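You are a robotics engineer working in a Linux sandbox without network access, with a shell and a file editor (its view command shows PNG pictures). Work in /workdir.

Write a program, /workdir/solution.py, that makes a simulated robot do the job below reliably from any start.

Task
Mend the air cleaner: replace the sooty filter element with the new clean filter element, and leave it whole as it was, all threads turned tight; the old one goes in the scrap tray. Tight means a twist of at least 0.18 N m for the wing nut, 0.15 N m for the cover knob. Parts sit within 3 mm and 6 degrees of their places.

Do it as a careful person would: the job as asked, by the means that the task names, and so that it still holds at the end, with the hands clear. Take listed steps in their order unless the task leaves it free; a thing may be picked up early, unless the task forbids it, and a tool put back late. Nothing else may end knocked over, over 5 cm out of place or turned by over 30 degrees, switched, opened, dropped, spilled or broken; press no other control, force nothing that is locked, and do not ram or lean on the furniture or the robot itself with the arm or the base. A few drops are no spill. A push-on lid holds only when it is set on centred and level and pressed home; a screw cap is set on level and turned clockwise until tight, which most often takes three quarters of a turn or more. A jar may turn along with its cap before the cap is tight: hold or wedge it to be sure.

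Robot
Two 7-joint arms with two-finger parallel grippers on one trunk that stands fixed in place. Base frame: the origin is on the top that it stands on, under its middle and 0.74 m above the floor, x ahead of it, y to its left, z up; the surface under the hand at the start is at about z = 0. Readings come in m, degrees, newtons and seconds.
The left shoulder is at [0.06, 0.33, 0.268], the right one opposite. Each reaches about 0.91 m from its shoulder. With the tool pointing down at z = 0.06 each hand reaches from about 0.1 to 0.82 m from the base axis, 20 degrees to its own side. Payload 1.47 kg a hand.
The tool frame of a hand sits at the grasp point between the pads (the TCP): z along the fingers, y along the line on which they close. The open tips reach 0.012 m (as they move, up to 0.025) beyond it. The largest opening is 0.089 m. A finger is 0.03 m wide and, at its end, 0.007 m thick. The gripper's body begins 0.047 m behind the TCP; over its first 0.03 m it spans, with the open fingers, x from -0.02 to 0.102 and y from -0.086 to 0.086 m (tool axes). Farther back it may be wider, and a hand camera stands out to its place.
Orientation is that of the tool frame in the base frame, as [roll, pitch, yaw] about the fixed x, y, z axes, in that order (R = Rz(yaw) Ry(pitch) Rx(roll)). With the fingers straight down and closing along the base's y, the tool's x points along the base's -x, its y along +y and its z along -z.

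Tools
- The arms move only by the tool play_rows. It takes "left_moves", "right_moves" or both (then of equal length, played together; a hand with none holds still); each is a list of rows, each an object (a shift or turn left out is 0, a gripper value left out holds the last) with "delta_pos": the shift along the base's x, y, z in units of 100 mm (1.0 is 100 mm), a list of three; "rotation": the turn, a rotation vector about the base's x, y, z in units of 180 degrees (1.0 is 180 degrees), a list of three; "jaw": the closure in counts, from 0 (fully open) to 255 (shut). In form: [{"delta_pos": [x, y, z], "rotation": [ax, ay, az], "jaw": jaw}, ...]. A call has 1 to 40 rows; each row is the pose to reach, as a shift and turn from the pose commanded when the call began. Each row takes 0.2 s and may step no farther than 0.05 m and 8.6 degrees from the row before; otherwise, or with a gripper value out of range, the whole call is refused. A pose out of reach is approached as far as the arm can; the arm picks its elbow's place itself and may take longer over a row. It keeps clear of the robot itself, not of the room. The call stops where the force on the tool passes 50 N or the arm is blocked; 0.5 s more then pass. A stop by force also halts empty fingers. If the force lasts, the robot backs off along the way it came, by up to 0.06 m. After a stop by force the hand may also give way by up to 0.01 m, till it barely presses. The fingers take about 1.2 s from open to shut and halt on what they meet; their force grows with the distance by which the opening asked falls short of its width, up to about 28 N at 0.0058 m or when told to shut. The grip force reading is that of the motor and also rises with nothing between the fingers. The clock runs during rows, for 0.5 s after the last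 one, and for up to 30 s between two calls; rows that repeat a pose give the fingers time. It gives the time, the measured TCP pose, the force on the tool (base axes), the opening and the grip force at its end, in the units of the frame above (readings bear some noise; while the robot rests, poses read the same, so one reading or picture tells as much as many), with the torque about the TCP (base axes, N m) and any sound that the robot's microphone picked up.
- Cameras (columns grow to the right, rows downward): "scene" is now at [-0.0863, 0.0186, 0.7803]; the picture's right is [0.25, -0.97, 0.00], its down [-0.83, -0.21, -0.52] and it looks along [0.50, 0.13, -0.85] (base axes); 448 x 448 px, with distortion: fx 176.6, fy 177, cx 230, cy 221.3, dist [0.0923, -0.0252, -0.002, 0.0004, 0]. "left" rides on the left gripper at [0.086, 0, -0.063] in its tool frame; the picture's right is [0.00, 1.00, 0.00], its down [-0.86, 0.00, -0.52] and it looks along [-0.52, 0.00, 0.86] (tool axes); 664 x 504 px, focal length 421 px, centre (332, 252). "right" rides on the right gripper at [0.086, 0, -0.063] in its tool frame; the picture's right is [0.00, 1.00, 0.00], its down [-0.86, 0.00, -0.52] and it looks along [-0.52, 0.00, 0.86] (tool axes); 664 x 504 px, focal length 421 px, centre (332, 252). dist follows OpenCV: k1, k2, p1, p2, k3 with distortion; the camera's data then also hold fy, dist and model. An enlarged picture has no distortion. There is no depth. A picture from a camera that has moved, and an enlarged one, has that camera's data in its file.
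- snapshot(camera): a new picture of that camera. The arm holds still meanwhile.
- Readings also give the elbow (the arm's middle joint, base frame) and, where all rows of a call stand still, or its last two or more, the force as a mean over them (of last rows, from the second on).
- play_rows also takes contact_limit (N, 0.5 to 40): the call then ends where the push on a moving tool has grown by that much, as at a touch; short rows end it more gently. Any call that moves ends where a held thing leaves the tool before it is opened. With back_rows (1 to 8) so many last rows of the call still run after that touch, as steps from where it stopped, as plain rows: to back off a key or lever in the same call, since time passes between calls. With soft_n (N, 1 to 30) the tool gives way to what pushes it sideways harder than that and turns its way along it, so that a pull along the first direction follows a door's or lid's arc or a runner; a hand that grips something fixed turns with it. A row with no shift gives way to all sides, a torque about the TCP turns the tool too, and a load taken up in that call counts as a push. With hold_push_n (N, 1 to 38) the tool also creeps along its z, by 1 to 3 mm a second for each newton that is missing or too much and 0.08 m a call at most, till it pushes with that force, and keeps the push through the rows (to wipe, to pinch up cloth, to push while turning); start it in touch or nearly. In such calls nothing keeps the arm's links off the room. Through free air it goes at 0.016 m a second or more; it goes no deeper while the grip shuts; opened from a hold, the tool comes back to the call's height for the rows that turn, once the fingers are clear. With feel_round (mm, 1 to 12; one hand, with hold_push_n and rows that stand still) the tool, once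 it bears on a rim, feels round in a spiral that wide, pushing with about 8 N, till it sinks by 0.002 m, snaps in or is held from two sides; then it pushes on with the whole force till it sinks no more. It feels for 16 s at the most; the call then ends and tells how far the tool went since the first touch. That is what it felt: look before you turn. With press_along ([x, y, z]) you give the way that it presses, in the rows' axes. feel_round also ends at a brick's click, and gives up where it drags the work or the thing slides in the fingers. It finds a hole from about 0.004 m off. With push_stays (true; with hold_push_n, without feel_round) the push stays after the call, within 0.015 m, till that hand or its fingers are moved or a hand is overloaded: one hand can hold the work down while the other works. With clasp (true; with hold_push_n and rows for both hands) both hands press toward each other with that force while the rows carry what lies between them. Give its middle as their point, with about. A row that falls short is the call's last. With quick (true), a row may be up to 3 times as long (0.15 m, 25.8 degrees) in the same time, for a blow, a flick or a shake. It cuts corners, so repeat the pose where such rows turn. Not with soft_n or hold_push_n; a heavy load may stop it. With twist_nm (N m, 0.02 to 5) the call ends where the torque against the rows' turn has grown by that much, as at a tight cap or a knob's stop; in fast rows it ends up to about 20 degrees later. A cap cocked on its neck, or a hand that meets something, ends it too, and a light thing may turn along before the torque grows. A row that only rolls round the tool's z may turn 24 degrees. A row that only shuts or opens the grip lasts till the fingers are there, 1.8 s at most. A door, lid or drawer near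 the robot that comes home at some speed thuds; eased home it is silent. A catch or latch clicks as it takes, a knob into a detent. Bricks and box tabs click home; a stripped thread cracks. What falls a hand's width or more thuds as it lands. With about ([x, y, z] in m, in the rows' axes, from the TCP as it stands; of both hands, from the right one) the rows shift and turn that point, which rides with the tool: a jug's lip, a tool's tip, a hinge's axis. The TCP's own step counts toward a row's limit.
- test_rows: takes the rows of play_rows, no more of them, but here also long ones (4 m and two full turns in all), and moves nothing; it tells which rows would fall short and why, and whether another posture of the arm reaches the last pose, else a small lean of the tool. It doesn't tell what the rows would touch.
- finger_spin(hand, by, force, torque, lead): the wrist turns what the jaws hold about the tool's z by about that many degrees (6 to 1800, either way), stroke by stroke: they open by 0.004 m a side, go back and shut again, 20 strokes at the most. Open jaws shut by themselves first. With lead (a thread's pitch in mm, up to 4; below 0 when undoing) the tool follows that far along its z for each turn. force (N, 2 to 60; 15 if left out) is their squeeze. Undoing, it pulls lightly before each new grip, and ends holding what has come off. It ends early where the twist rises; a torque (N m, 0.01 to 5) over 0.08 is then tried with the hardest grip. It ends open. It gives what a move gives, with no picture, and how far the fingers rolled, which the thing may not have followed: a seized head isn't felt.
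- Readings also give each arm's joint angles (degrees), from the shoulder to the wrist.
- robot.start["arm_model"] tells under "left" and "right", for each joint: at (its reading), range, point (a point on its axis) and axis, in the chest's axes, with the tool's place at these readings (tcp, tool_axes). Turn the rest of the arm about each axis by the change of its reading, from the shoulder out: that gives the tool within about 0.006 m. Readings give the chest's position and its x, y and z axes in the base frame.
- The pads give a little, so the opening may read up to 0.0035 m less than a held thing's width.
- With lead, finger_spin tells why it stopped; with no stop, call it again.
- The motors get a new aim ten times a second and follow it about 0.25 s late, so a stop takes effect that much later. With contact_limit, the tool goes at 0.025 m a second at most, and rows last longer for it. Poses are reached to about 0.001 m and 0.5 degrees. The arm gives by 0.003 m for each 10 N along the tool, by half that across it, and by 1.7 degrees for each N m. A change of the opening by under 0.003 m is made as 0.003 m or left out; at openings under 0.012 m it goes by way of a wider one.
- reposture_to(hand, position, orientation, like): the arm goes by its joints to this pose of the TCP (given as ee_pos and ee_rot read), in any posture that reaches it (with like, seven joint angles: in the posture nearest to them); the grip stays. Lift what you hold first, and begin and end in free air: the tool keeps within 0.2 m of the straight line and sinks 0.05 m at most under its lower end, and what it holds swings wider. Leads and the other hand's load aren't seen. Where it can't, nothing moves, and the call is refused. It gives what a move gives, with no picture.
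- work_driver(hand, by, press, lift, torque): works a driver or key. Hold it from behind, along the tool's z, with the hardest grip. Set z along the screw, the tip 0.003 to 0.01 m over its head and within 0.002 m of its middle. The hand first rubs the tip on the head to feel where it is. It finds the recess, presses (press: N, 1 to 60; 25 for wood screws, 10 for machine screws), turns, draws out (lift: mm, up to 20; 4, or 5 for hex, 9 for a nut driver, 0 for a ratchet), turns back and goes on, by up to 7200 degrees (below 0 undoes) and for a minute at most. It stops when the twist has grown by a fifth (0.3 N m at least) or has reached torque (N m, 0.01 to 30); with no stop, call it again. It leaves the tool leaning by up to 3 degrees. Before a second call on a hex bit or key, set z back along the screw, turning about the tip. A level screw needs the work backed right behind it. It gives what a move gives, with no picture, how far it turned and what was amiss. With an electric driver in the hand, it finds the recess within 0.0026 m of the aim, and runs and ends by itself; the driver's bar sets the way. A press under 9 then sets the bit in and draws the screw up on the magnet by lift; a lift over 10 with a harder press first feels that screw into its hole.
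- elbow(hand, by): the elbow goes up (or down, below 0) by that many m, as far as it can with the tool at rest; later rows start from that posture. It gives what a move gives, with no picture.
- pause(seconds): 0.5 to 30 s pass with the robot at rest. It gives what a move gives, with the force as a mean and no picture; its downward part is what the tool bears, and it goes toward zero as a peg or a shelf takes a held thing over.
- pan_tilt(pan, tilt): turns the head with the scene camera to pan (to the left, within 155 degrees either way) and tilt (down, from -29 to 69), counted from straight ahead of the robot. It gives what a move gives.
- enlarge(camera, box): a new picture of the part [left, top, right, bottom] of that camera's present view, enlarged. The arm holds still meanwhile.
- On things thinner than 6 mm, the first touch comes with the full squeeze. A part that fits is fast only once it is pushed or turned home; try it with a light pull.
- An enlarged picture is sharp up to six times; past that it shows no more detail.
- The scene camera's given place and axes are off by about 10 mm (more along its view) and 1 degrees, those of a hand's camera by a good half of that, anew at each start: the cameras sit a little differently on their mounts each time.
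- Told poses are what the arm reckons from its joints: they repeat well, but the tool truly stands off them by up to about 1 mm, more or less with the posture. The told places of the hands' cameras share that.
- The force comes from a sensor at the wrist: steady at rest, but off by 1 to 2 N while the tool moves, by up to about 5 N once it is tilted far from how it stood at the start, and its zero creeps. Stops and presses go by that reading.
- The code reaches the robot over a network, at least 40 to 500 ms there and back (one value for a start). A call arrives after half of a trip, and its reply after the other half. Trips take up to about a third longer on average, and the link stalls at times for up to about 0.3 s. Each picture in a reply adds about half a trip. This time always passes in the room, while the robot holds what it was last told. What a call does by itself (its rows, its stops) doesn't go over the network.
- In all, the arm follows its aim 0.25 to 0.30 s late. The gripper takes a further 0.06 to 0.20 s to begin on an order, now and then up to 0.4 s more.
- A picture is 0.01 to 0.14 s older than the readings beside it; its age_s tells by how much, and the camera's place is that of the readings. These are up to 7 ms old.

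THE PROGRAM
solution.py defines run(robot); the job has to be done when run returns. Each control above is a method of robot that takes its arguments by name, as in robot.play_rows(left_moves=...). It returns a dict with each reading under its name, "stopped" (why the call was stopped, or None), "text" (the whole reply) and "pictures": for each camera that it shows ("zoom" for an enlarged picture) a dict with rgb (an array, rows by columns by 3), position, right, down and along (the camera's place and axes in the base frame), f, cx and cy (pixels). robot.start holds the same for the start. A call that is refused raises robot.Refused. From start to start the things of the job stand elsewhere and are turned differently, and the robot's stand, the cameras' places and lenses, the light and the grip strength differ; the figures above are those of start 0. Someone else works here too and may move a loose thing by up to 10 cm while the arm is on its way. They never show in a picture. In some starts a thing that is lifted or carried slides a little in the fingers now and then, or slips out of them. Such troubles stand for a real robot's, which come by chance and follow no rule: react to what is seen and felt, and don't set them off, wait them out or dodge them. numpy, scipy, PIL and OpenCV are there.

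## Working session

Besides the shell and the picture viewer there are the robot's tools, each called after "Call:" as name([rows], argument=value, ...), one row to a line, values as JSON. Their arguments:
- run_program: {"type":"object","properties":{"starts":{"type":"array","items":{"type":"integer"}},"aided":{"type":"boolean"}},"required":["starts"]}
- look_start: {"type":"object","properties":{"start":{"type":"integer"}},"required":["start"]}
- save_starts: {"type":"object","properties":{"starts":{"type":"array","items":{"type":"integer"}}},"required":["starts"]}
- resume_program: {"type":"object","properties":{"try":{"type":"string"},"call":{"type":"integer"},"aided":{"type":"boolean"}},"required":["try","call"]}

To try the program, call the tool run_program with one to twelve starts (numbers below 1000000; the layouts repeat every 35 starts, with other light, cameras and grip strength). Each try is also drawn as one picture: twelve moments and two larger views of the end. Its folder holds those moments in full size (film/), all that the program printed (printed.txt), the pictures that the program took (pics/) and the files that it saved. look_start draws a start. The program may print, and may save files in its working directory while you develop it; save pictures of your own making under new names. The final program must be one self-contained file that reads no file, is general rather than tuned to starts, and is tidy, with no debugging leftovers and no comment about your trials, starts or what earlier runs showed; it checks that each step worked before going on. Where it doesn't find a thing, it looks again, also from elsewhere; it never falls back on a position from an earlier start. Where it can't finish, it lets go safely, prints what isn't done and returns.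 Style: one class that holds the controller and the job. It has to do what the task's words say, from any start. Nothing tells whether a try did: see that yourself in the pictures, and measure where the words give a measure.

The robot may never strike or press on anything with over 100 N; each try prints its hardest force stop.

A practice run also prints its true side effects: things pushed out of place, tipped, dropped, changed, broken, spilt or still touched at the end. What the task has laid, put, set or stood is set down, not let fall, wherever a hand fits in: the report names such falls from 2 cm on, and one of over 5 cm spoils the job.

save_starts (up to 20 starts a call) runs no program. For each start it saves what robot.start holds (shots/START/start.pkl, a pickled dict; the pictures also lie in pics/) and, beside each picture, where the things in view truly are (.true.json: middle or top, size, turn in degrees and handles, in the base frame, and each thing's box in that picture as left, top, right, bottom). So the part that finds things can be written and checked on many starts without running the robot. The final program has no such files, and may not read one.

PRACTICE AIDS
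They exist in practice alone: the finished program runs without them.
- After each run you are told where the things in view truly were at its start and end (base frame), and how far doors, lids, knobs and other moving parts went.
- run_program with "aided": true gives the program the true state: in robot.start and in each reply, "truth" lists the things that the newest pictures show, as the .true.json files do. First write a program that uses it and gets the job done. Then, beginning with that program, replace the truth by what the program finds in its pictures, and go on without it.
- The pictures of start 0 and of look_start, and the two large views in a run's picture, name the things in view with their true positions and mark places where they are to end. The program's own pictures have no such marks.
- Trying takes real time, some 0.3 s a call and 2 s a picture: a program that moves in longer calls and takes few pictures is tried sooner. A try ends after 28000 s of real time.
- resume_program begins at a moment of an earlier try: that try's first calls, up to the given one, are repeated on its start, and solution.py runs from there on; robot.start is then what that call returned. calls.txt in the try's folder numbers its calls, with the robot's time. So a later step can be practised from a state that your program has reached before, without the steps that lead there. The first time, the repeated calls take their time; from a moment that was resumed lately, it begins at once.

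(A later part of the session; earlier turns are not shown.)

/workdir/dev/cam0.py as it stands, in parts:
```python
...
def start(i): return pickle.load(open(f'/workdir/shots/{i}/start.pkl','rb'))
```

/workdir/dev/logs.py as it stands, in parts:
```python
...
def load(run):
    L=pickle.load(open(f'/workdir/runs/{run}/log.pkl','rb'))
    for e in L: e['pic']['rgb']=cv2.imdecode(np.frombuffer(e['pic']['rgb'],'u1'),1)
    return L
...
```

View /workdir/start0/pics/000_scene.png

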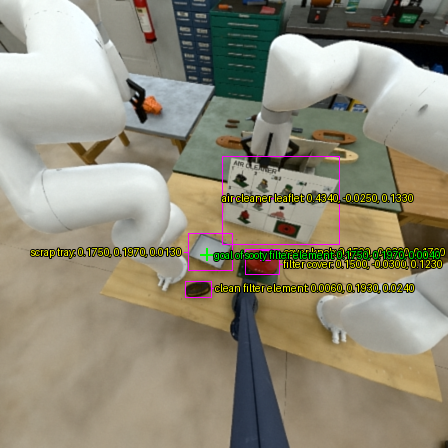

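```bash
cd /workdir && for r in 007 008 009 011 012 013 014; do echo "=== $r"; awk '/^def run/,0' runs/${r}_start7/solution.py; done
```

```text
=== 007
def run(robot):
    b=B(robot); h='right'
    b.park('left')
    b.go(h,[0.42,-0.28,0.32],Rdown(180),v=0)
    b.go(h,[0.42,-0.28,0.05],Rdown(180),v=0)
    for w in (0.0888,0.075,0.06,0.045,0.03,0.015,0.003):
        b.jaw(h,J(w),v=0)
        b.go(h,[0.42,-0.28,0.03],Rdown(180),v=0)
        b.rel(h,[0,0,-0.03],step=0.001,contact_limit=3,v=0)
        print(w,b.st[h+'_width'],b.pos(h),b.F(h),b.pos(h))
        b.go(h,[0.42,-0.28,0.03],Rdown(180),v=0)
    b.go(h,[0.42,-0.28,0.25],Rdown(180),v=0)
    b.go(h,[0.4,-0.12,0.23],Rdown(150),jaw=J(0.046))
    b.go(h,[0.4,-0.12,0.194],Rdown(150))
    z=0.194
    for i in range(30):
        b.jaw(h,255,v=0); w=b.st[h+'_width']
        b.roll(h,120,v=(i<2),dz=0.00033); z+=0.00033
        f0=b.F(h)
        b.rel(h,[0,0,0.002],v=0); f1=b.F(h); 
        b.snap(h)if i%3==0 else 0
        print(i,b.st['time'],w,b.pos(h),f0,f1,b.truth['cover knob']['centre'],b.truth['cover knob']['yaw'])
        if f1[2]-f0[2]>-1.5: break
        b.rel(h,[0,0,-0.002],v=0)
        b.jaw(h,J(0.046),v=0)
        b.roll(h,-120,v=0)
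        b.go(h,[0.4,-0.12,z],Rdown(150),v=0)
    b.rel(h,[0,0,0.03]); b.snap(h,'f'); b.pt()
=== 008
def run(robot):
    b=B(robot); h='right'
    b.rel(h,[0,0,0.03],v=0)
    b.roll(h,-88)
    b.snap(h,'knob_in_hand')
    K=[0.42,-0.28]
    b.go(h,K+[0.26],Rdown(180))
    b.go(h,K+[0.04],Rdown(180))
    b.rel(h,[0,0,-0.02],step=0.002,contact_limit=3)
    b.jaw(h,J(0.05)); b.rel(h,[0,0,0.04]); b.snap(h,'knob_down')
    b.go(h,K+[0.26],Rdown(180),v=0)
    b.go(h,[0.4,-0.12,0.22],Rdown(180),jaw=0); b.snap(h,'cover_noknob')
    b.go(h,[0.4,-0.12,0.19],Rdown(180),jaw=J(0.075)); b.snap(h,'cover_noknob2')
    b.go(h,[0.4,-0.12,0.17],Rdown(180)); 
    b.jaw(h,255); b.snap(h,'cover_grip')
    b.rel(h,[0,0,0.02],step=0.005); 
    b.rel(h,[0,0,0.10],step=0.02); b.snap(h,'cover_up')
    C=[0.36,0.06]
    b.go(h,C+[0.29],Rdown(180))
    b.go(h,C+[0.105],Rdown(180))
    b.rel(h,[0,0,-0.03],step=0.002,contact_limit=3)
    b.jaw(h,J(0.075)); b.rel(h,[0,0,0.06]); b.snap(h,'cover_down')
    b.go(h,C+[0.26],Rdown(180),v=0)
    for yaw in (180,135,90):
        b.go(h,[0.4,-0.12,0.23],Rdown(yaw),jaw=0); b.snap(h,'nut%d'%yaw)
    b.go(h,[0.43,-0.12,0.23],Rot.from_euler('y',45,degrees=True).inv()*Rdown(180)) if 0 else 0
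    b.pt()
=== 009
def run(robot):
    b=B(robot); h='right'
    S=[0.4,-0.12]
    b.go(h,S+[0.22],Rdown(180),v=0)
    b.zoom(h,[250,140,440,284],'nutzoom')
    # side view
    Rs=Rot.from_euler('y',-35,degrees=True)*Rdown(180)
    b.go(h,[0.36,-0.12,0.215],Rs)
    b.snap(h,'side'); b.zoom(h,[220,90,450,265],'sidezoom')
    b.go(h,S+[0.22],Rdown(180),v=0)
    b.go(h,S+[0.20],Rdown(90),v=0)
    b.go(h,S+[0.20],Rdown(0),jaw=J(0.054),v=1)
    b.go(h,S+[0.167],Rdown(0))
    b.snap(h,'nutopen')
    z=0.167
    for i in range(12):
        rows=[{'jaw':J(0.03)}]
        for k in range(1,9): rows.append({'rotation':[0,0,k/8],'delta_pos':[0,0,0]})
        t0=b.st['time']
        b.up(robot.play_rows(right_moves=rows),i<2,h); t1=b.st['time']
        f0=np.array(b.st[h+'_wrist_force'])
        b.rel(h,[0,0,0.0025],v=0); f1=np.array(b.st[h+'_wrist_force']); t2=b.st['time']
        b.snap(h) if i%2==0 else 0
        print(i,t1-t0,t2-t1,b.st[h+'_width'],b.pos(h),f0,f1,b.truth['wing nut']['centre'],b.truth['wing nut']['yaw'])
        if f1[2]-f0[2]>-1.5: break
        rows=[{'jaw':J(0.054)}]
        for k in range(1,9): rows.append({'rotation':[0,0,-k/8]})
        rows.append({'rotation':[0,0,-1],'delta_pos':[0,0,-0.02]})
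        try:
            b.up(robot.play_rows(right_moves=rows,quick=(i%2==1)),i<2,h)
        except robot.Refused as e: print(e); break
        print('   back',b.st['time']-t2)
    b.snap(h,'nutend')
    b.pt()
=== 011
def run(robot):
    sys.stdout=open('out.txt','w',buffering=1)
    b=B(robot); h='right'
    S=[0.4,-0.12]
    b.go(h,S+[0.20],Rdown(90),jaw=J(0.03),v=0)
    b.go(h,S+[0.167],Rdown(90))
    b.jaw(h,255)
    b.snap(h,'nutgrip')
    for i in range(7):
        b.roll(h,5,v=0); print(b.yaw(h),b.st[h+'_width'],b.st[h+'_ft_torque'],b.st['stopped'])
    b.roll(h,55)
    b.snap(h); print(b.truth['wing nut'])
    b.jaw(h,J(0.052))
    b.go(h,S+[0.167],Rdown(90))
    b.go(h,S+[0.167],Rdown(0))
    for i in range(14):
        rows=[{'jaw':255}]
        for k in range(1,9): rows.append({'rotation':[0,0,k/8],'delta_pos':[0,0,0.005*k/8]})
        t0=b.st['time']
        b.up(robot.play_rows(right_moves=rows),i<2,h); t1=b.st['time']
        f0=np.array(b.st[h+'_wrist_force'])
        b.rel(h,[0,0,0.0025],v=0); f1=np.array(b.st[h+'_wrist_force']); t2=b.st['time']
        b.snap(h) if i%2==0 else 0
        print(i,t1-t0,t2-t1,b.st[h+'_width'],b.pos(h),f0,f1,b.truth['wing nut']['centre'],b.truth['wing nut']['yaw'])
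        if f1[2]-f0[2]>-1.5: break
        rows=[{'jaw':J(0.052)}]
        n=[8,8,3,4,5,7][i%6]
        for k in range(1,n+1): rows.append({'rotation':[0,0,-k/n]})
        rows.append({'rotation':[0,0,-1],'delta_pos':[0,0,-0.025]})
        try:
            b.up(robot.play_rows(right_moves=rows,quick=(i%6>0)),i<6,h)
        except robot.Refused as e:
            print(e)
            rows=[{'jaw':J(0.052)}]
            for k in range(1,9): rows.append({'rotation':[0,0,-k/8]})
            rows.append({'rotation':[0,0,-1],'delta_pos':[0,0,-0.025]})
            b.up(robot.play_rows(right_moves=rows),0,h)
        print('   back',n,b.st['time']-t2)
    b.snap(h,'nutend')
    b.rel(h,[0,0,0.02],step=0.01)
    b.rel(h,[0,0,0.03]); b.snap(h,'nutup'); b.zoom(h,[230,130,450,297],'stud')
    b.pt()
=== 012
def run(robot):
    sys.stdout=open('out.txt','w',buffering=1)
    b=B(robot); h='right'
    S=[0.4,-0.12]
    N=[0.37,-0.30]; P=[0.5,0.0]
    b.go(h,N+[0.225],Rdown(180),v=0)
    b.go(h,N+[0.036],Rdown(180),v=0)
    b.rel(h,[0,0,-0.02],step=0.002,contact_limit=3)
    b.jaw(h,J(0.03),v=0); b.rel(h,[0,0,0.05],v=0); b.snap(h,'nut_down')
    b.go(h,N+[0.225],Rdown(180),v=0)
    b.go(h,S+[0.21],Rdown(90),jaw=J(0.04),v=0); b.snap(h,'plate0')
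    b.go(h,S+[0.156],Rdown(90))
    b.jaw(h,255); b.snap(h,'plategrip')
    b.rel(h,[0,0,0.01],step=0.005)
    b.rel(h,[0,0,0.06],step=0.02); b.snap(h,'plateup')
    b.go(h,P+[0.225],Rdown(90),v=0)
    b.go(h,P+[0.036],Rdown(90),v=0)
    b.rel(h,[0,0,-0.02],step=0.002,contact_limit=3)
    b.jaw(h,J(0.04),v=0); b.rel(h,[0,0,0.05],v=0); b.snap(h,'plate_down')
    b.go(h,P+[0.225],Rdown(90),v=0)
    b.go(h,S+[0.20],Rdown(150),jaw=J(0.075),v=0); b.snap(h,'foam0'); b.zoom(h,[180,60,500,303],'foamzoom')
    b.go(h,S+[0.20],Rdown(90),v=0); b.snap(h,'foam1')
    b.go(h,S+[0.125],Rdown(90))
    b.snap(h,'foam2')
    b.pt()
    print('CHECKPOINT')
    for w in (0.060,0.056,0.053):
        b.jaw(h,J(w))
    b.snap(h,'foam3')
    for i in range(4): b.rel(h,[0,0,0.005],step=0.005)
    b.snap(h,'foam4')
    b.pt()
=== 013
def run(robot):
    sys.stdout=open('out.txt','w',buffering=1)
    b=B(robot); h='right'
    S=[0.4,-0.12]
    N=[0.37,-0.30]; P=[0.5,0.0]; F=[0.52,0.13]; T=[0.45,-0.435]; E=[0.512,-0.208]
    b.rel(h,[0,0,0.09],step=0.02,v=0); b.snap(h,'foamup')
    b.go(h,F+[0.235],Rdown(90),v=0)
    b.go(h,F+[0.056],Rdown(90),v=0)
    b.rel(h,[0,0,-0.02],step=0.002,contact_limit=3)
    b.jaw(h,J(0.075),v=0); b.rel(h,[0,0,0.06],v=0); b.snap(h,'foam_down')
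    b.go(h,F+[0.225],Rdown(90),v=0)
    b.go(h,S+[0.21],Rdown(90),jaw=J(0.06),v=0); b.snap(h,'old0')
    b.go(h,S+[0.134],Rdown(90))
    b.jaw(h,255); b.snap(h,'oldgrip')
    b.rel(h,[0,0,0.01],step=0.005)
    b.rel(h,[0,0,0.1],step=0.02); b.snap(h,'oldup')
    b.go(h,T+[0.24],Rdown(114),v=0)
    b.go(h,T+[0.068],Rdown(114),v=0)
    b.rel(h,[0,0,-0.02],step=0.002,contact_limit=3)
    b.jaw(h,J(0.06),v=0); b.rel(h,[0,0,0.06],v=0); b.snap(h,'old_down')
    b.go(h,T+[0.225],Rdown(90),v=0)
    b.go(h,S+[0.21],Rdown(150),jaw=0,v=0); b.snap(h,'base0'); b.zoom(h,[180,60,500,303],'basezoom')
    b.go(h,S+[0.21],Rdown(90),v=0); b.snap(h,'base1')
    b.go(h,E+[0.21],Rdown(75),jaw=J(0.06),v=0)
    b.go(h,E+[0.11],Rdown(75),v=0); b.snap(h,'new0')
    b.go(h,E+[0.056],Rdown(75))
    b.jaw(h,255); b.snap(h,'newgrip')
    b.go(h,E+[0.245],Rdown(75),v=0)
    b.go(h,S+[0.245],Rdown(90),v=0); b.snap(h,'newover')
    b.go(h,S+[0.15],Rdown(90))
    b.rel(h,[0,0,-0.02],step=0.002,contact_limit=4)
    b.snap(h,'newin')
    b.jaw(h,J(0.06),v=0); b.go(h,S+[0.21],Rdown(90),v=0); b.snap(h,'newplaced')
    b.pt()
    b.go(h,F+[0.21],Rdown(90),jaw=J(0.075),v=0)
    b.go(h,F+[0.05],Rdown(90),v=0)
    b.jaw(h,255)
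    b.go(h,F+[0.235],Rdown(90),v=0)
    b.go(h,S+[0.235],Rdown(90),v=0)
    b.go(h,S+[0.183],Rdown(90)); b.snap(h,'foamover')
    print('CHECK',b.st['time'])
    b.rel(h,[0,0,-0.052],step=0.004,contact_limit=4)
    b.snap(h,'foamin')
    b.jaw(h,J(0.075),v=0); b.go(h,S+[0.21],Rdown(90),v=0); b.snap(h,'foamplaced')
    b.go(h,P+[0.21],Rdown(90),jaw=J(0.04),v=0)
    b.go(h,P+[0.03],Rdown(90),v=0)
    b.jaw(h,255)
    b.go(h,P+[0.22],Rdown(90),v=0)
    b.go(h,S+[0.22],Rdown(90),v=0)
    b.go(h,S+[0.21],Rdown(90)); b.snap(h,'plateover')
    print('CHECK',b.st['time'])
    b.rel(h,[0,0,-0.06],step=0.004,contact_limit=4)
    b.snap(h,'platein')
    b.jaw(h,J(0.04),v=0); b.go(h,S+[0.21],Rdown(90),v=0); b.snap(h,'plateplaced')
    b.go(h,N+[0.21],Rdown(161),jaw=J(0.034),v=0)
    b.go(h,N+[0.028],Rdown(161),v=0)
    b.jaw(h,255)
    b.go(h,N+[0.22],Rdown(161),v=0)
    b.go(h,S+[0.22],Rdown(180),v=0)
    b.go(h,S+[0.208],Rdown(180)); b.snap(h,'nutover')
    b.pt()
=== 014
def run(robot):
    sys.stdout=open('out.txt','w',buffering=1)
    b=B(robot); h='right'
    S=[0.4,-0.12]; C=[0.36,0.06]; K=[0.42,-0.28]
    def screw(name,stroke,wopen,yaw0,pitch,n):
        m=int(np.ceil(stroke/23))
        for i in range(n):
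            z=b.pos(h)[2]
            rows=[{'rotation':[0,0,-stroke/180*k/m],'delta_pos':[0,0,-10*pitch*stroke/360*k/m]} for k in range(1,m+1)]
            r=b.up(robot.play_rows(right_moves=([{'jaw':255}] if i else [])+rows,twist_nm=0.12),1,h)
            if i<3:
                b.rel(h,[0,0,0.002],v=1); b.snap(h); print(b.truth[name]); b.rel(h,[0,0,-0.002],v=0)
            if r['stopped']:
                b.snap(h); print('STOP',i,b.truth[name])
                for k in range(8):
                    b.roll(h,-4,v=0); t=b.st[h+'_ft_torque']; print(b.yaw(h),b.st[h+'_width'],t,b.st['stopped'])
                    if t[2]>0.3: break
                b.snap(h); print('END',i,b.truth[name])
                return
            rows=[{'jaw':J(wopen)}]+[{'rotation':[0,0,stroke/180*k/m]} for k in range(1,m+1)]
            b.up(robot.play_rows(right_moves=rows),0,h)
    b.go(h,S+[0.205],Rdown(180))
    b.rel(h,[0,0,-0.04],step=0.004,contact_limit=3); b.snap(h,'nuton'); print(b.truth['wing nut'])
    b.rel(h,[0,0,-0.0007])
    screw('wing nut',180,0.048,180,0.0008,16)
    b.jaw(h,J(0.03),v=0); b.rel(h,[0,0,0.07],v=0); b.snap(h,'nutdone')
    b.go(h,S+[0.23],Rdown(90),v=0)
    b.go(h,C+[0.22],Rdown(180),jaw=J(0.075),v=0)
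    b.go(h,C+[0.092],Rdown(180),v=0)
    b.jaw(h,255)
    b.go(h,C+[0.28],Rdown(180),v=0)
    b.go(h,S+[0.28],Rdown(180),v=0); b.snap(h,'coverover')
    b.go(h,S+[0.19],Rdown(180)); b.snap(h,'coverover2')
    b.rel(h,[0,0,-0.025],step=0.003,contact_limit=4); b.snap(h,'coverin')
    b.jaw(h,J(0.075),v=0); b.go(h,S+[0.23],Rdown(180),v=0)
    b.go(h,K+[0.22],Rdown(176),jaw=J(0.05),v=0)
    b.go(h,K+[0.0285],Rdown(176),v=0)
    b.jaw(h,255)
    b.go(h,K+[0.22],Rdown(176),v=0)
    b.go(h,S+[0.22],Rdown(180),v=0)
    b.go(h,S+[0.208],Rdown(180)); b.snap(h,'knobover')
    print('CHECK',b.st['time'])
    b.rel(h,[0,0,-0.015],step=0.002,contact_limit=3); b.snap(h,'knobon'); print(b.truth['cover knob'])
    b.rel(h,[0,0,-0.0007])
    screw('cover knob',180,0.044,180,0.0008,16)
    b.jaw(h,J(0.05),v=0); b.rel(h,[0,0,0.07],v=0); b.snap(h,'done')
    b.pt()
```

View /workdir/runs/014_start7/film.png

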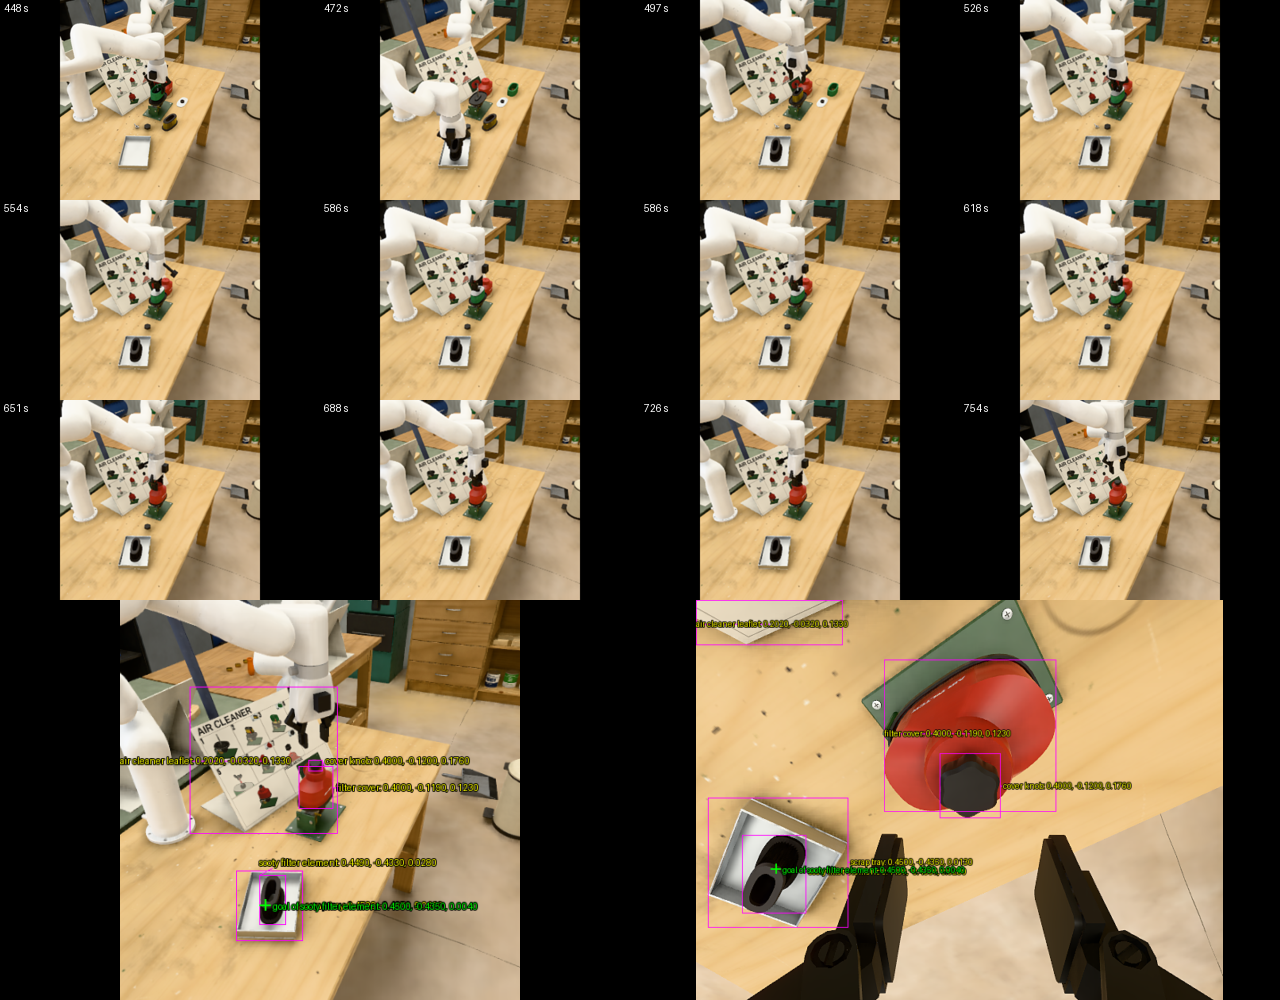

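```bash
cd /workdir && ls pics | head -80; cut -c1-330 runs/014_start7/out.txt | tail -70; cat runs/014_start7/printed.txt | tail -20
```

```text
leaf.png
m0.png
m1.png
m2.png
s.png
s2.png
    time: 555.0 | ee_pos: [0.4014, -0.1203, 0.1708] | ee_rot: [-179.6, -0.2, -0.4] | wrist_force: [6.6, 2.4, -5.1] | ft_torque: [-0.12, -0.1, -0.01] | width: 0.016 | grip_force: 28.5 | joint angles: [82.9, -14.4, -49.8, 136.7, -13.4, 53.1, 42.4] | stopped: None
{'name': 'wing nut', 'centre': [0.4, -0.12, 0.153], 'size': [0.04, 0.017, 0.02], 'yaw': -180.0, 'tilt': 0, 'foot_top_z': [0.143, 0.163]}
    time: 562.0 | ee_pos: [0.4014, -0.1204, 0.1704] | ee_rot: [-179.5, -0.3, -0.2] | wrist_force: [4.1, 0.1, 0.1] | ft_torque: [-0.18, 0.03, 0.03] | width: 0.016 | grip_force: 27.9 | joint angles: [81.8, -14.2, -48.8, 136.9, -13.1, 52.8, 42.0] | stopped: None
    time: 562.8 | ee_pos: [0.4014, -0.1204, 0.1705] | ee_rot: [-179.5, -0.4, -0.2] | wrist_force: [6.0, 2.0, -4.7] | ft_torque: [-0.17, -0.03, 0.01] | width: 0.016 | grip_force: 27.6 | joint angles: [81.7, -14.2, -48.7, 136.9, -13.2, 52.7, 42.1] | stopped: None
{'name': 'wing nut', 'centre': [0.4, -0.12, 0.152], 'size': [0.04, 0.017, 0.02], 'yaw': 0.0, 'tilt': 0, 'foot_top_z': [0.142, 0.162]}
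    time: 569.9 | ee_pos: [0.4014, -0.1203, 0.1699] | ee_rot: [-179.6, -0.1, -0.5] | wrist_force: [3.8, 0.5, 0.1] | ft_torque: [-0.16, -0.04, 0.03] | width: 0.016 | grip_force: 28.1 | joint angles: [82.7, -14.1, -49.7, 136.7, -13.1, 53.0, 42.4] | stopped: None
    time: 576.2 | ee_pos: [0.4019, -0.1202, 0.1693] | ee_rot: [-179.4, -0.3, -0.6] | wrist_force: [3.7, 0.8, -0.2] | ft_torque: [-0.23, 0.0, 0.03] | width: 0.016 | grip_force: 27.6 | joint angles: [82.5, -14.2, -49.6, 137.0, -13.2, 52.5, 42.4] | stopped: None
    time: 583.0 | ee_pos: [0.402, -0.1202, 0.1697] | ee_rot: [-179.6, -0.3, -0.4] | wrist_force: [3.9, 0.6, 0.0] | ft_torque: [-0.13, 0.0, 0.0] | width: 0.016 | grip_force: 27.6 | joint angles: [82.3, -14.0, -49.4, 136.8, -13.1, 52.7, 42.2] | stopped: None
    time: 589.1 | ee_pos: [0.402, -0.1203, 0.1688] | ee_rot: [-179.4, -0.1, -0.5] | wrist_force: [3.8, 0.6, 0.3] | ft_torque: [-0.12, 0.03, 0.03] | width: 0.016 | grip_force: 27.9 | joint angles: [82.3, -13.9, -49.4, 136.8, -12.8, 52.6, 42.0] | stopped: None
    time: 595.5 | ee_pos: [0.4016, -0.1204, 0.1682] | ee_rot: [-179.5, -0.2, -0.6] | wrist_force: [4.5, -0.1, -0.4] | ft_torque: [-0.09, 0.07, 0.0] | width: 0.016 | grip_force: 27.3 | joint angles: [81.6, -13.8, -48.7, 137.0, -12.6, 52.4, 42.0] | stopped: None
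    time: 601.7 | ee_pos: [0.4021, -0.1202, 0.1682] | ee_rot: [-179.5, -0.1, -0.5] | wrist_force: [4.1, -0.6, -0.1] | ft_torque: [-0.14, -0.04, 0.03] | width: 0.016 | grip_force: 28.6 | joint angles: [81.4, -13.5, -48.6, 136.8, -12.3, 52.5, 41.7] | stopped: None
    time: 608.8 | ee_pos: [0.4019, -0.1205, 0.1678] | ee_rot: [-179.6, -0.2, -0.4] | wrist_force: [3.8, -0.2, 0.4] | ft_torque: [-0.18, 0.04, 0.02] | width: 0.016 | grip_force: 27.8 | joint angles: [80.2, -13.2, -47.4, 136.9, -11.9, 52.3, 41.2] | stopped: None
    time: 615.1 | ee_pos: [0.4018, -0.1203, 0.1668] | ee_rot: [-179.5, -0.2, -0.6] | wrist_force: [2.9, -0.2, 0.2] | ft_torque: [-0.15, -0.03, 0.03] | width: 0.016 | grip_force: 27.6 | joint angles: [81.0, -13.4, -48.2, 137.1, -12.2, 52.0, 41.6] | stopped: None
    time: 621.3 | ee_pos: [0.4019, -0.1203, 0.1668] | ee_rot: [-179.6, -0.1, -0.2] | wrist_force: [3.7, 0.0, 0.5] | ft_torque: [-0.19, 0.03, 0.08] | width: 0.016 | grip_force: 28.2 | joint angles: [78.9, -12.7, -46.3, 137.0, -11.2, 52.0, 40.5] | stopped: None
    time: 626.5 | ee_pos: [0.4007, -0.1199, 0.1669] | ee_rot: [-179.8, -0.3, 170.7] | wrist_force: [0.3, 0.0, 1.3] | ft_torque: [-0.2, 0.09, -0.07] | width: 0.0156 | grip_force: 28.4 | joint angles: [110.1, -31.8, -72.7, 134.7, -34.8, 61.2, -111.8] | stopped in row 3 (right hand): the torque grew by the amount asked; the command
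STOP 12 {'name': 'wing nut', 'centre': [0.4, -0.12, 0.149], 'size': [0.04, 0.017, 0.02], 'yaw': -180.0, 'tilt': 0, 'foot_top_z': [0.139, 0.159]}
166.8 0.0156 [-0.19, 0.09, 0.03] None
163.0 0.0152 [-0.23, 0.07, -0.03] None
159.1 0.0152 [-0.22, 0.04, 0.08] None
154.9 0.0152 [-0.25, 0.06, 0.1] None
151.2 0.0152 [-0.2, 0.19, 0.11] None
146.9 0.0152 [-0.3, 0.1, 0.1] None
143.2 0.0152 [-0.12, 0.15, 0.16] None
139.0 0.0152 [-0.13, 0.11, 0.15] None
END 12 {'name': 'wing nut', 'centre': [0.4, -0.12, 0.149], 'size': [0.04, 0.017, 0.02], 'yaw': 159.0, 'tilt': 0, 'foot_top_z': [0.139, 0.159]}
    time: 644.0 | ee_pos: [0.3608, 0.0596, 0.0924] | ee_rot: [179.7, 0.0, 179.8] | wrist_force: [0.3, 0.9, 0.7] | mean force: [0.83, 1.31, 0.33] | ft_torque: [-0.26, 0.12, 0.0] | width: 0.0532 | grip_force: 27.9 | joint angles: [103.0, 24.2, -53.2, 121.3, 27.0, 46.7, -146.7] | stopped: None
    time: 648.6 | ee_pos: [0.4004, -0.1195, 0.1904] | ee_rot: [-179.8, 0.0, 179.9] | wrist_force: [0.5, 1.1, -0.6] | ft_torque: [-0.17, 0.06, 0.0] | width: 0.0532 | grip_force: 27.3 | joint angles: [103.8, -28.2, -65.9, 133.2, -29.2, 62.6, -124.6] | stopped: None
    time: 651.2 | ee_pos: [0.4, -0.1192, 0.1709] | ee_rot: [180.0, 0.3, -180.0] | wrist_force: [0.3, 1.0, 0.6] | ft_torque: [-0.15, 0.1, 0.02] | width: 0.0532 | grip_force: 27.7 | joint angles: [104.9, -26.6, -68.5, 135.5, -29.6, 58.4, -124.9] | stopped in row 9 (right hand): the force on the tool changed by as much as was asked
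    time: 658.2 | ee_pos: [0.42, -0.2802, 0.0287] | ee_rot: [-179.9, -0.1, 175.8] | wrist_force: [0.7, 0.9, 0.5] | mean force: [0.69, 1.01, 0.29] | ft_torque: [-0.16, 0.1, 0.01] | width: 0.0308 | grip_force: 28.0 | joint angles: [102.4, -37.5, -100.3, 146.1, -59.6, 44.2, -125.5] | stopped: None
    time: 662.4 | ee_pos: [0.3997, -0.1203, 0.2078] | ee_rot: [180.0, 0.0, -179.9] | wrist_force: [0.5, 0.9, 0.2] | ft_torque: [-0.14, 0.06, 0.0] | width: 0.0308 | grip_force: 27.7 | joint angles: [101.6, -28.8, -62.7, 131.8, -28.2, 65.2, -125.3] | stopped: None
CHECK 662.4
    time: 664.1 | ee_pos: [0.4, -0.1202, 0.2008] | ee_rot: [180.0, 0.0, -179.9] | wrist_force: [1.3, 1.1, 0.3] | ft_torque: [-0.18, 0.09, 0.01] | width: 0.0308 | grip_force: 27.9 | joint angles: [102.0, -28.2, -63.7, 132.5, -28.2, 63.9, -125.5] | stopped in row 6 (right hand): the force on the tool changed by as much as was aske
{'name': 'cover knob', 'centre': [0.4, -0.12, 0.181], 'size': [0.034, 0.031, 0.018], 'yaw': 120.0, 'tilt': 0, 'foot_top_z': [0.172, 0.19]}
    time: 665.0 | ee_pos: [0.4, -0.1201, 0.2008] | ee_rot: [180.0, 0.0, -179.9] | wrist_force: [1.2, 0.9, 0.0] | ft_torque: [-0.16, 0.14, 0.03] | width: 0.0308 | grip_force: 27.7 | joint angles: [102.0, -28.2, -63.7, 132.5, -28.2, 63.9, -125.6] | stopped: None
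    time: 667.2 | ee_pos: [0.4014, -0.12, 0.2002] | ee_rot: [-179.9, -0.4, -0.5] | wrist_force: [6.2, 0.6, 1.2] | ft_torque: [-0.12, 0.0, 0.02] | width: 0.0308 | grip_force: 28.3 | joint angles: [70.2, -14.4, -36.6, 133.9, -10.3, 57.9, 40.4] | stopped: None
    time: 668.0 | ee_pos: [0.4014, -0.1201, 0.2002] | ee_rot: [-179.8, -0.3, -0.5] | wrist_force: [7.5, 2.4, -2.9] | ft_torque: [-0.03, -0.08, 0.01] | width: 0.0308 | grip_force: 28.1 | joint angles: [70.1, -14.5, -36.6, 133.9, -10.2, 57.8, 40.3] | stopped: None
{'name': 'cover knob', 'centre': [0.4, -0.12, 0.18], 'size': [0.034, 0.031, 0.018], 'yaw': -61.0, 'tilt': 0, 'foot_top_z': [0.171, 0.189]}
    time: 675.1 | ee_pos: [0.4018, -0.1201, 0.199] | ee_rot: [179.9, -0.4, -0.3] | wrist_force: [6.3, 1.1, -0.2] | ft_torque: [-0.22, 0.07, 0.01] | width: 0.0304 | grip_force: 28.0 | joint angles: [67.3, -13.7, -33.9, 133.9, -9.3, 57.7, 39.5] | stopped: None
    time: 675.9 | ee_pos: [0.4017, -0.1201, 0.199] | ee_rot: [179.8, -0.4, -0.3] | wrist_force: [7.0, 3.3, -3.7] | ft_torque: [-0.18, -0.07, 0.01] | width: 0.0304 | grip_force: 28.1 | joint angles: [67.2, -13.7, -33.8, 133.9, -9.5, 57.6, 39.6] | stopped: None
{'name': 'cover knob', 'centre': [0.4, -0.12, 0.18], 'size': [0.034, 0.031, 0.018], 'yaw': 119.0, 'tilt': 0, 'foot_top_z': [0.171, 0.189]}
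    time: 683.0 | ee_pos: [0.402, -0.12, 0.1987] | ee_rot: [179.9, -0.4, -0.6] | wrist_force: [5.7, 0.4, 0.0] | ft_torque: [-0.16, 0.04, 0.02] | width: 0.0304 | grip_force: 27.9 | joint angles: [64.7, -13.3, -31.5, 134.0, -8.6, 57.4, 39.1] | stopped: None
    time: 683.8 | ee_pos: [0.402, -0.12, 0.1987] | ee_rot: [179.9, -0.5, -0.6] | wrist_force: [8.0, 3.4, -4.3] | ft_torque: [-0.15, -0.03, 0.01] | width: 0.0304 | grip_force: 27.4 | joint angles: [64.6, -13.3, -31.4, 134.0, -8.6, 57.4, 39.2] | stopped: None
{'name': 'cover knob', 'centre': [0.4, -0.12, 0.18], 'size': [0.034, 0.031, 0.018], 'yaw': -62.0, 'tilt': 0, 'foot_top_z': [0.171, 0.189]}
    time: 690.9 | ee_pos: [0.402, -0.1201, 0.1984] | ee_rot: [-179.9, -0.3, -0.4] | wrist_force: [5.7, 1.9, -0.3] | ft_torque: [-0.18, -0.1, 0.02] | width: 0.0304 | grip_force: 28.1 | joint angles: [64.1, -13.2, -31.0, 134.0, -8.2, 57.3, 38.6] | stopped: None
    time: 697.7 | ee_pos: [0.4019, -0.1201, 0.1985] | ee_rot: [-179.8, -0.3, -0.5] | wrist_force: [5.3, 1.4, -0.1] | ft_torque: [-0.06, -0.1, 0.0] | width: 0.0304 | grip_force: 28.0 | joint angles: [61.7, -13.0, -28.8, 134.1, -7.4, 57.2, 38.1] | stopped: None
    time: 703.9 | ee_pos: [0.4022, -0.1199, 0.1978] | ee_rot: [-179.9, -0.3, -0.3] | wrist_force: [6.2, 1.7, -0.5] | ft_torque: [-0.16, -0.09, 0.01] | width: 0.0304 | grip_force: 27.6 | joint angles: [60.1, -12.6, -27.3, 134.1, -7.0, 57.0, 37.4] | stopped: None
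    time: 710.1 | ee_pos: [0.4018, -0.1202, 0.1976] | ee_rot: [-180.0, -0.4, -0.3] | wrist_force: [6.0, 2.3, -0.3] | ft_torque: [-0.22, 0.06, 0.01] | width: 0.0304 | grip_force: 28.3 | joint angles: [57.1, -12.4, -24.3, 134.2, -6.3, 56.9, 36.9] | stopped: None
    time: 716.4 | ee_pos: [0.402, -0.1199, 0.197] | ee_rot: [-179.9, -0.3, -0.4] | wrist_force: [4.9, 2.3, -0.3] | ft_torque: [-0.07, -0.13, 0.02] | width: 0.0308 | grip_force: 27.5 | joint angles: [53.7, -12.0, -21.1, 134.3, -5.3, 56.8, 36.3] | stopped: None
    time: 723.0 | ee_pos: [0.4022, -0.1201, 0.1968] | ee_rot: [179.9, -0.3, -0.5] | wrist_force: [6.1, 3.7, -0.3] | ft_torque: [-0.25, -0.09, 0.02] | width: 0.0308 | grip_force: 27.8 | joint angles: [53.6, -11.9, -21.0, 134.1, -5.4, 56.9, 36.5] | stopped: None
    time: 729.2 | ee_pos: [0.4021, -0.1202, 0.1961] | ee_rot: [180.0, -0.3, -0.4] | wrist_force: [5.7, 1.8, -0.1] | ft_torque: [-0.07, -0.11, 0.02] | width: 0.0308 | grip_force: 28.3 | joint angles: [51.9, -11.7, -19.5, 134.3, -4.9, 56.6, 35.8] | stopped: None
    time: 735.2 | ee_pos: [0.4023, -0.12, 0.1957] | ee_rot: [180.0, -0.4, -0.7] | wrist_force: [6.1, 2.4, 0.0] | ft_torque: [-0.19, -0.1, 0.02] | width: 0.0308 | grip_force: 27.8 | joint angles: [49.3, -11.6, -17.0, 134.4, -4.3, 56.4, 35.8] | stopped: None
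    time: 741.8 | ee_pos: [0.4019, -0.1202, 0.1953] | ee_rot: [180.0, -0.2, -0.3] | wrist_force: [6.2, 2.3, -0.2] | ft_torque: [-0.14, -0.13, 0.07] | width: 0.0308 | grip_force: 28.0 | joint angles: [45.8, -11.3, -13.6, 134.4, -3.3, 56.5, 34.6] | stopped: None
    time: 746.8 | ee_pos: [0.4001, -0.12, 0.1956] | ee_rot: [179.8, 0.0, 170.7] | wrist_force: [-0.4, 1.2, 0.6] | ft_torque: [-0.07, 0.07, -0.09] | width: 0.0308 | grip_force: 28.0 | joint angles: [61.5, -12.9, -28.6, 134.6, -7.2, 56.9, -133.2] | stopped in row 3 (right hand): the torque grew by the amount asked; the commanded p
STOP 12 {'name': 'cover knob', 'centre': [0.4, -0.12, 0.176], 'size': [0.034, 0.031, 0.018], 'yaw': 106.0, 'tilt': 0, 'foot_top_z': [0.167, 0.185]}
167.1 0.0308 [-0.26, 0.02, 0.08] None
163.0 0.0308 [-0.36, 0.03, 0.19] None
159.1 0.0308 [-0.31, 0.15, 0.23] None
155.3 0.0304 [0.06, 0.16, 0.15] None
151.4 0.0304 [-0.35, 0.06, 0.28] None
147.4 0.0304 [-0.22, 0.14, 0.35] None
END 12 {'name': 'cover knob', 'centre': [0.4, -0.12, 0.176], 'size': [0.034, 0.031, 0.018], 'yaw': 84.0, 'tilt': 0, 'foot_top_z': [0.167, 0.185]}
  T clean filter element [0.399, -0.12, 0.102] [0.1, 0.052, 0.048] -90.0 0 [0.078, 0.126] {}
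  T foam sleeve [0.4, -0.121, 0.103] [0.104, 0.056, 0.041] 90.0 0 [0.082, 0.123] {}
  T filter plate [0.399, -0.121, 0.132] [0.1, 0.052, 0.013] 89.0 0 [0.126, 0.139] {}
  T filter cover [0.4, -0.119, 0.123] [0.12, 0.072, 0.089] 90.0 0 [0.078, 0.167] {}
  T wing nut [0.4, -0.12, 0.149] [0.04, 0.017, 0.02] 159.0 0 [0.139, 0.159] {}
  T cover knob [0.4, -0.12, 0.176] [0.034, 0.031, 0.018] 84.0 0 [0.167, 0.185] {}
  T sooty filter element [0.449, -0.433, 0.028] [0.1, 0.052, 0.048] 114.0 0 [0.004, 0.052] {}
  T air cleaner leaflet [0.202, -0.032, 0.133] [0.42, 0.193, 0.265] 78.0 0 [0.0, 0.265] {}
  T scrap tray [0.45, -0.435, 0.013] [0.16, 0.12, 0.026] 114.0 0 [0.0, 0.026] {}
```

View /workdir/pics/leaf.png

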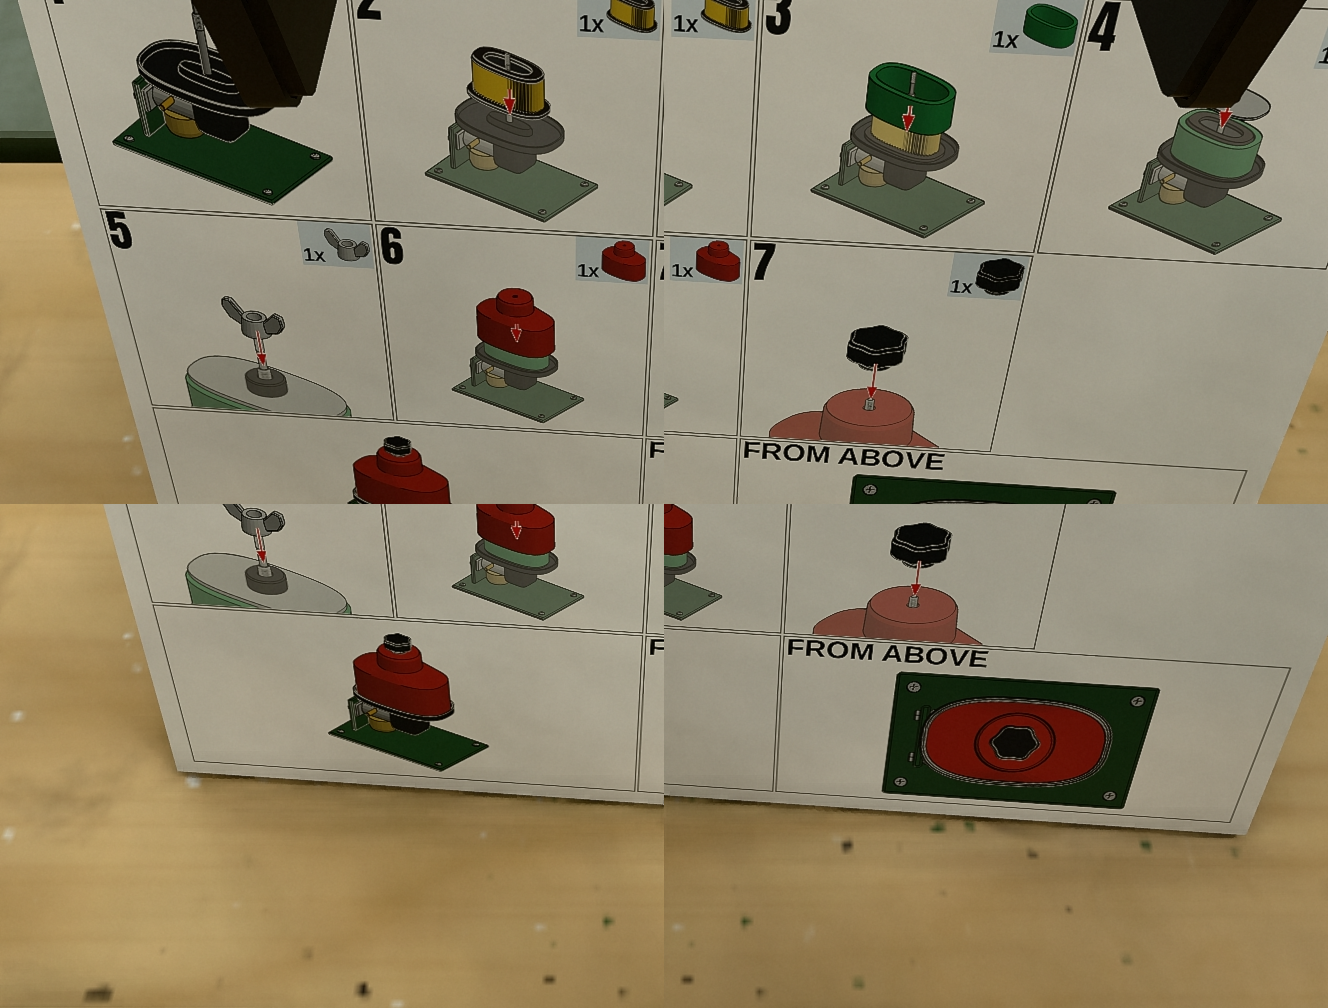

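```bash
cd /workdir && cat > dev/lay.py <<'E'
import pickle,numpy as np
T=pickle.load(open('/workdir/dev/truth.pkl','rb')); T0=pickle.load(open('/workdir/dev/truth0.pkl','rb'))
for s in range(35):
    t=dict(T0[s]); t.update(T[s]); o=[]
    for n in ('filter cover','air cleaner leaflet','scrap tray','clean filter element'):
        o.append('%s (%.2f,%.2f,%4d)'%(n.split()[-1][:4],*t[n]['centre'][:2],t[n]['yaw']) if n in t else n.split()[-1][:4]+' ?'+' '*15)
    st=pickle.load(open(f'/workdir/shots/{s}/start.pkl','rb'))
    print(s,*o,'L',np.round(st['left_ee_pos'],2),'R',np.round(st['right_ee_pos'],2),T[s]['run'])
E
python3 dev/lay.py
```

```text
0 cove (0.15,-0.03, -90) leaf (0.43,-0.03, -94) tray (0.17,0.20, -99) elem (0.01,0.19, 116) L [0.37 0.46 0.47] R [0.39 0.04 0.36] 017_start0
1 cove (0.15,0.17, -90) leaf (0.37,0.15, -71) tray (0.29,0.54,-105) elem (-0.01,0.48, 141) L [0.35 0.45 0.44] R [ 0.33 -0.33  0.36] 017_start1
2 cove (0.15,-0.03, -90) leaf (0.41,-0.01, -79) tray (0.22,0.36, -94) elem (0.02,0.18,-140) L [0.37 0.5  0.38] R [0.32 0.05 0.38] 018_start2
3 cove (0.15,-0.03, -90) leaf (0.42,-0.11, -76) tray (0.27,0.28, -85) elem (0.09,0.15, -56) L [0.34 0.36 0.43] R [0.32 0.05 0.37] 018_start3
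4 cove (0.10,-0.12,  90) leaf ?                tray (0.08,-0.51,  77) elem (0.20,-0.30,-138) L [ 0.38 -0.07  0.38] R [ 0.34 -0.42  0.39] 017_start4
5 cove (0.12,0.12,-135) leaf (0.27,-0.07,-128) tray (0.46,0.30,-107) elem (0.01,0.21, -63) L [0.39 0.52 0.4 ] R [0.32 0.03 0.4 ] 017_start5
6 cove (0.10,0.18,  90) leaf ?                tray (0.21,-0.21,  70) elem (0.23,0.02, 167) L [0.3  0.25 0.47] R [ 0.46 -0.07  0.44] 018_start6
7 cove (0.40,-0.12,  90) leaf (0.24,-0.05,  87) tray (0.45,-0.43, 114) elem (0.51,-0.21,-105) L [ 0.39 -0.    0.44] R [ 0.3  -0.35  0.4 ] 017_start7
8 cove (0.10,0.18,  90) leaf ?                tray (0.19,-0.09,-127) elem (0.24,0.20,  78) L [0.39 0.41 0.41] R [0.32 0.04 0.41] 018_start8
9 cove (0.05,0.13,  90) leaf ?                tray (0.18,-0.02, -40) elem (0.14,-0.16, 173) L [0.37 0.27 0.46] R [ 0.39 -0.05  0.44] 017_start9
10 cove (0.15,-0.13, -90) leaf (0.39,-0.22, -74) tray (0.16,0.13, -85) elem (0.02,0.16,  83) L [0.36 0.16 0.39] R [ 0.37 -0.13  0.43] 018_start10
11 cove (0.15,0.07, -90) leaf (0.40,-0.04, -99) tray (0.21,0.35, -87) elem (0.05,0.20,  31) L [0.36 0.48 0.43] R [0.38 0.07 0.39] 018_start11
12 cove (0.10,-0.12,  90) leaf ?                tray (0.06,-0.52, 111) elem (0.20,-0.32,  79) L [ 0.31 -0.06  0.43] R [ 0.4  -0.5   0.38] 018_start12
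13 cove (0.05,0.13,  90) leaf ?                tray (0.00,-0.15,  98) elem (0.18,0.03,-131) L [0.39 0.44 0.4 ] R [0.39 0.   0.41] 017_start13
14 cove (0.09,0.09,-135) leaf (0.24,-0.11,-122) tray (0.42,0.30,-159) elem (0.23,0.23, 134) L [0.3  0.42 0.45] R [0.39 0.   0.42] 018_start14
15 cove (0.05,-0.17,  90) leaf ?                tray (0.03,-0.57, 102) elem (0.18,-0.47,  60) L [ 0.32 -0.03  0.44] R [ 0.4  -0.46  0.44] 017_start15
16 cove (0.15,-0.03, -90) leaf (0.40,-0.08, -74) tray (0.23,0.37,-109) elem (0.02,0.21, 133) L [0.32 0.42 0.38] R [0.39 0.01 0.39] 018_start16
17 cove (0.10,0.18,  90) leaf ?                tray (0.18,-0.12, -99) elem (0.20,0.05,-112) L [0.38 0.51 0.46] R [0.39 0.06 0.34] 018_start17
18 cove (0.05,-0.17,  90) leaf ?                tray (0.03,-0.57,  71) elem (0.20,-0.31, -22) L [ 0.39 -0.03  0.37] R [ 0.37 -0.47  0.4 ] 018_start18
19 cove (0.40,-0.12,  90) leaf (0.20,0.00,  83) tray (0.36,-0.38,  56) elem (0.53,-0.40,  47) L [ 0.39 -0.02  0.36] R [ 0.38 -0.52  0.37] 018_start19
20 cove (0.10,0.18,  90) leaf ?                tray (0.17,-0.07, 167) elem (0.25,0.11, -64) L [0.42 0.49 0.36] R [0.31 0.06 0.41] 019_start20
21 cove (0.05,-0.17,  90) leaf ?                tray (0.21,-0.40,  73) elem (0.20,-0.14, 105) L [ 0.32 -0.02  0.47] R [ 0.33 -0.37  0.41] 019_start21
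22 cove (0.40,0.18,  90) leaf (0.24,0.15,  90) tray (0.30,-0.22,  88) elem (0.48,0.02,  57) L [0.35 0.17 0.42] R [ 0.37 -0.13  0.46] 019_start22
23 cove (0.10,-0.17,  90) leaf ?                tray (0.20,-0.57,  96) elem (0.20,-0.30,-126) L [ 0.32 -0.02  0.44] R [ 0.37 -0.39  0.42] 019_start23
24 cove (0.15,-0.03, -90) leaf (0.44,0.07, -87) tray (0.23,0.25,-113) elem (0.06,0.18, 130) L [0.32 0.47 0.42] R [0.32 0.01 0.45] 019_start24
25 cove (0.05,-0.17,  90) leaf ?                tray (0.07,-0.52,  92) elem (0.20,-0.28,  75) L [ 0.32 -0.04  0.42] R [ 0.38 -0.53  0.42] 019_start25
26 cove (0.35,0.13,  90) leaf (0.19,0.01,  88) tray (0.44,-0.17, -73) elem (0.38,0.01,   2) L [0.36 0.16 0.38] R [ 0.36 -0.16  0.38] 019_start26
27 cove (0.40,0.08,  90) leaf (0.23,0.10,  88) tray (0.25,-0.31, 108) elem (0.57,-0.02,-118) L [0.38 0.08 0.46] R [ 0.36 -0.16  0.45] 019_start27
28 cove (0.15,-0.03, -90) leaf (0.45,0.01, -98) tray (0.20,0.30, -71) elem (0.06,0.18, -68) L [0.36 0.43 0.37] R [0.39 0.02 0.42] 019_start28
29 cove (0.10,0.18,  90) leaf ?                tray (0.13,-0.05,  92) elem (0.26,-0.12, 179) L [0.35 0.3  0.4 ] R [ 0.39 -0.01  0.43] 019_start29
30 cove (0.05,0.13,  90) leaf ?                tray (0.05,-0.16,  96) elem (0.22,-0.12,  75) L [0.37 0.12 0.44] R [ 0.34 -0.2   0.44] 019_start30
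31 cove (0.15,0.07, -90) leaf (0.41,0.01, -89) tray (0.22,0.33, -85) elem (0.00,0.20, 119) L [0.35 0.37 0.41] R [0.39 0.02 0.38] 019_start31
32 cove (0.05,-0.17,  90) leaf ?                tray (0.10,-0.57, 101) elem (0.19,-0.29,  26) L [ 0.32 -0.01  0.46] R [ 0.37 -0.39  0.4 ] 020_start32
33 cove (0.40,0.08,  90) leaf (0.21,-0.05,  97) tray (0.45,-0.32, 117) elem (0.51,-0.07,  20) L [0.37 0.12 0.37] R [ 0.33 -0.22  0.44] 020_start33
34 cove (0.15,-0.13, -90) leaf (0.46,-0.19, -91) tray (0.18,0.09, 118) elem (0.01,0.09,   1) L [0.38 0.09 0.4 ] R [ 0.32 -0.23  0.46] 020_start34
```

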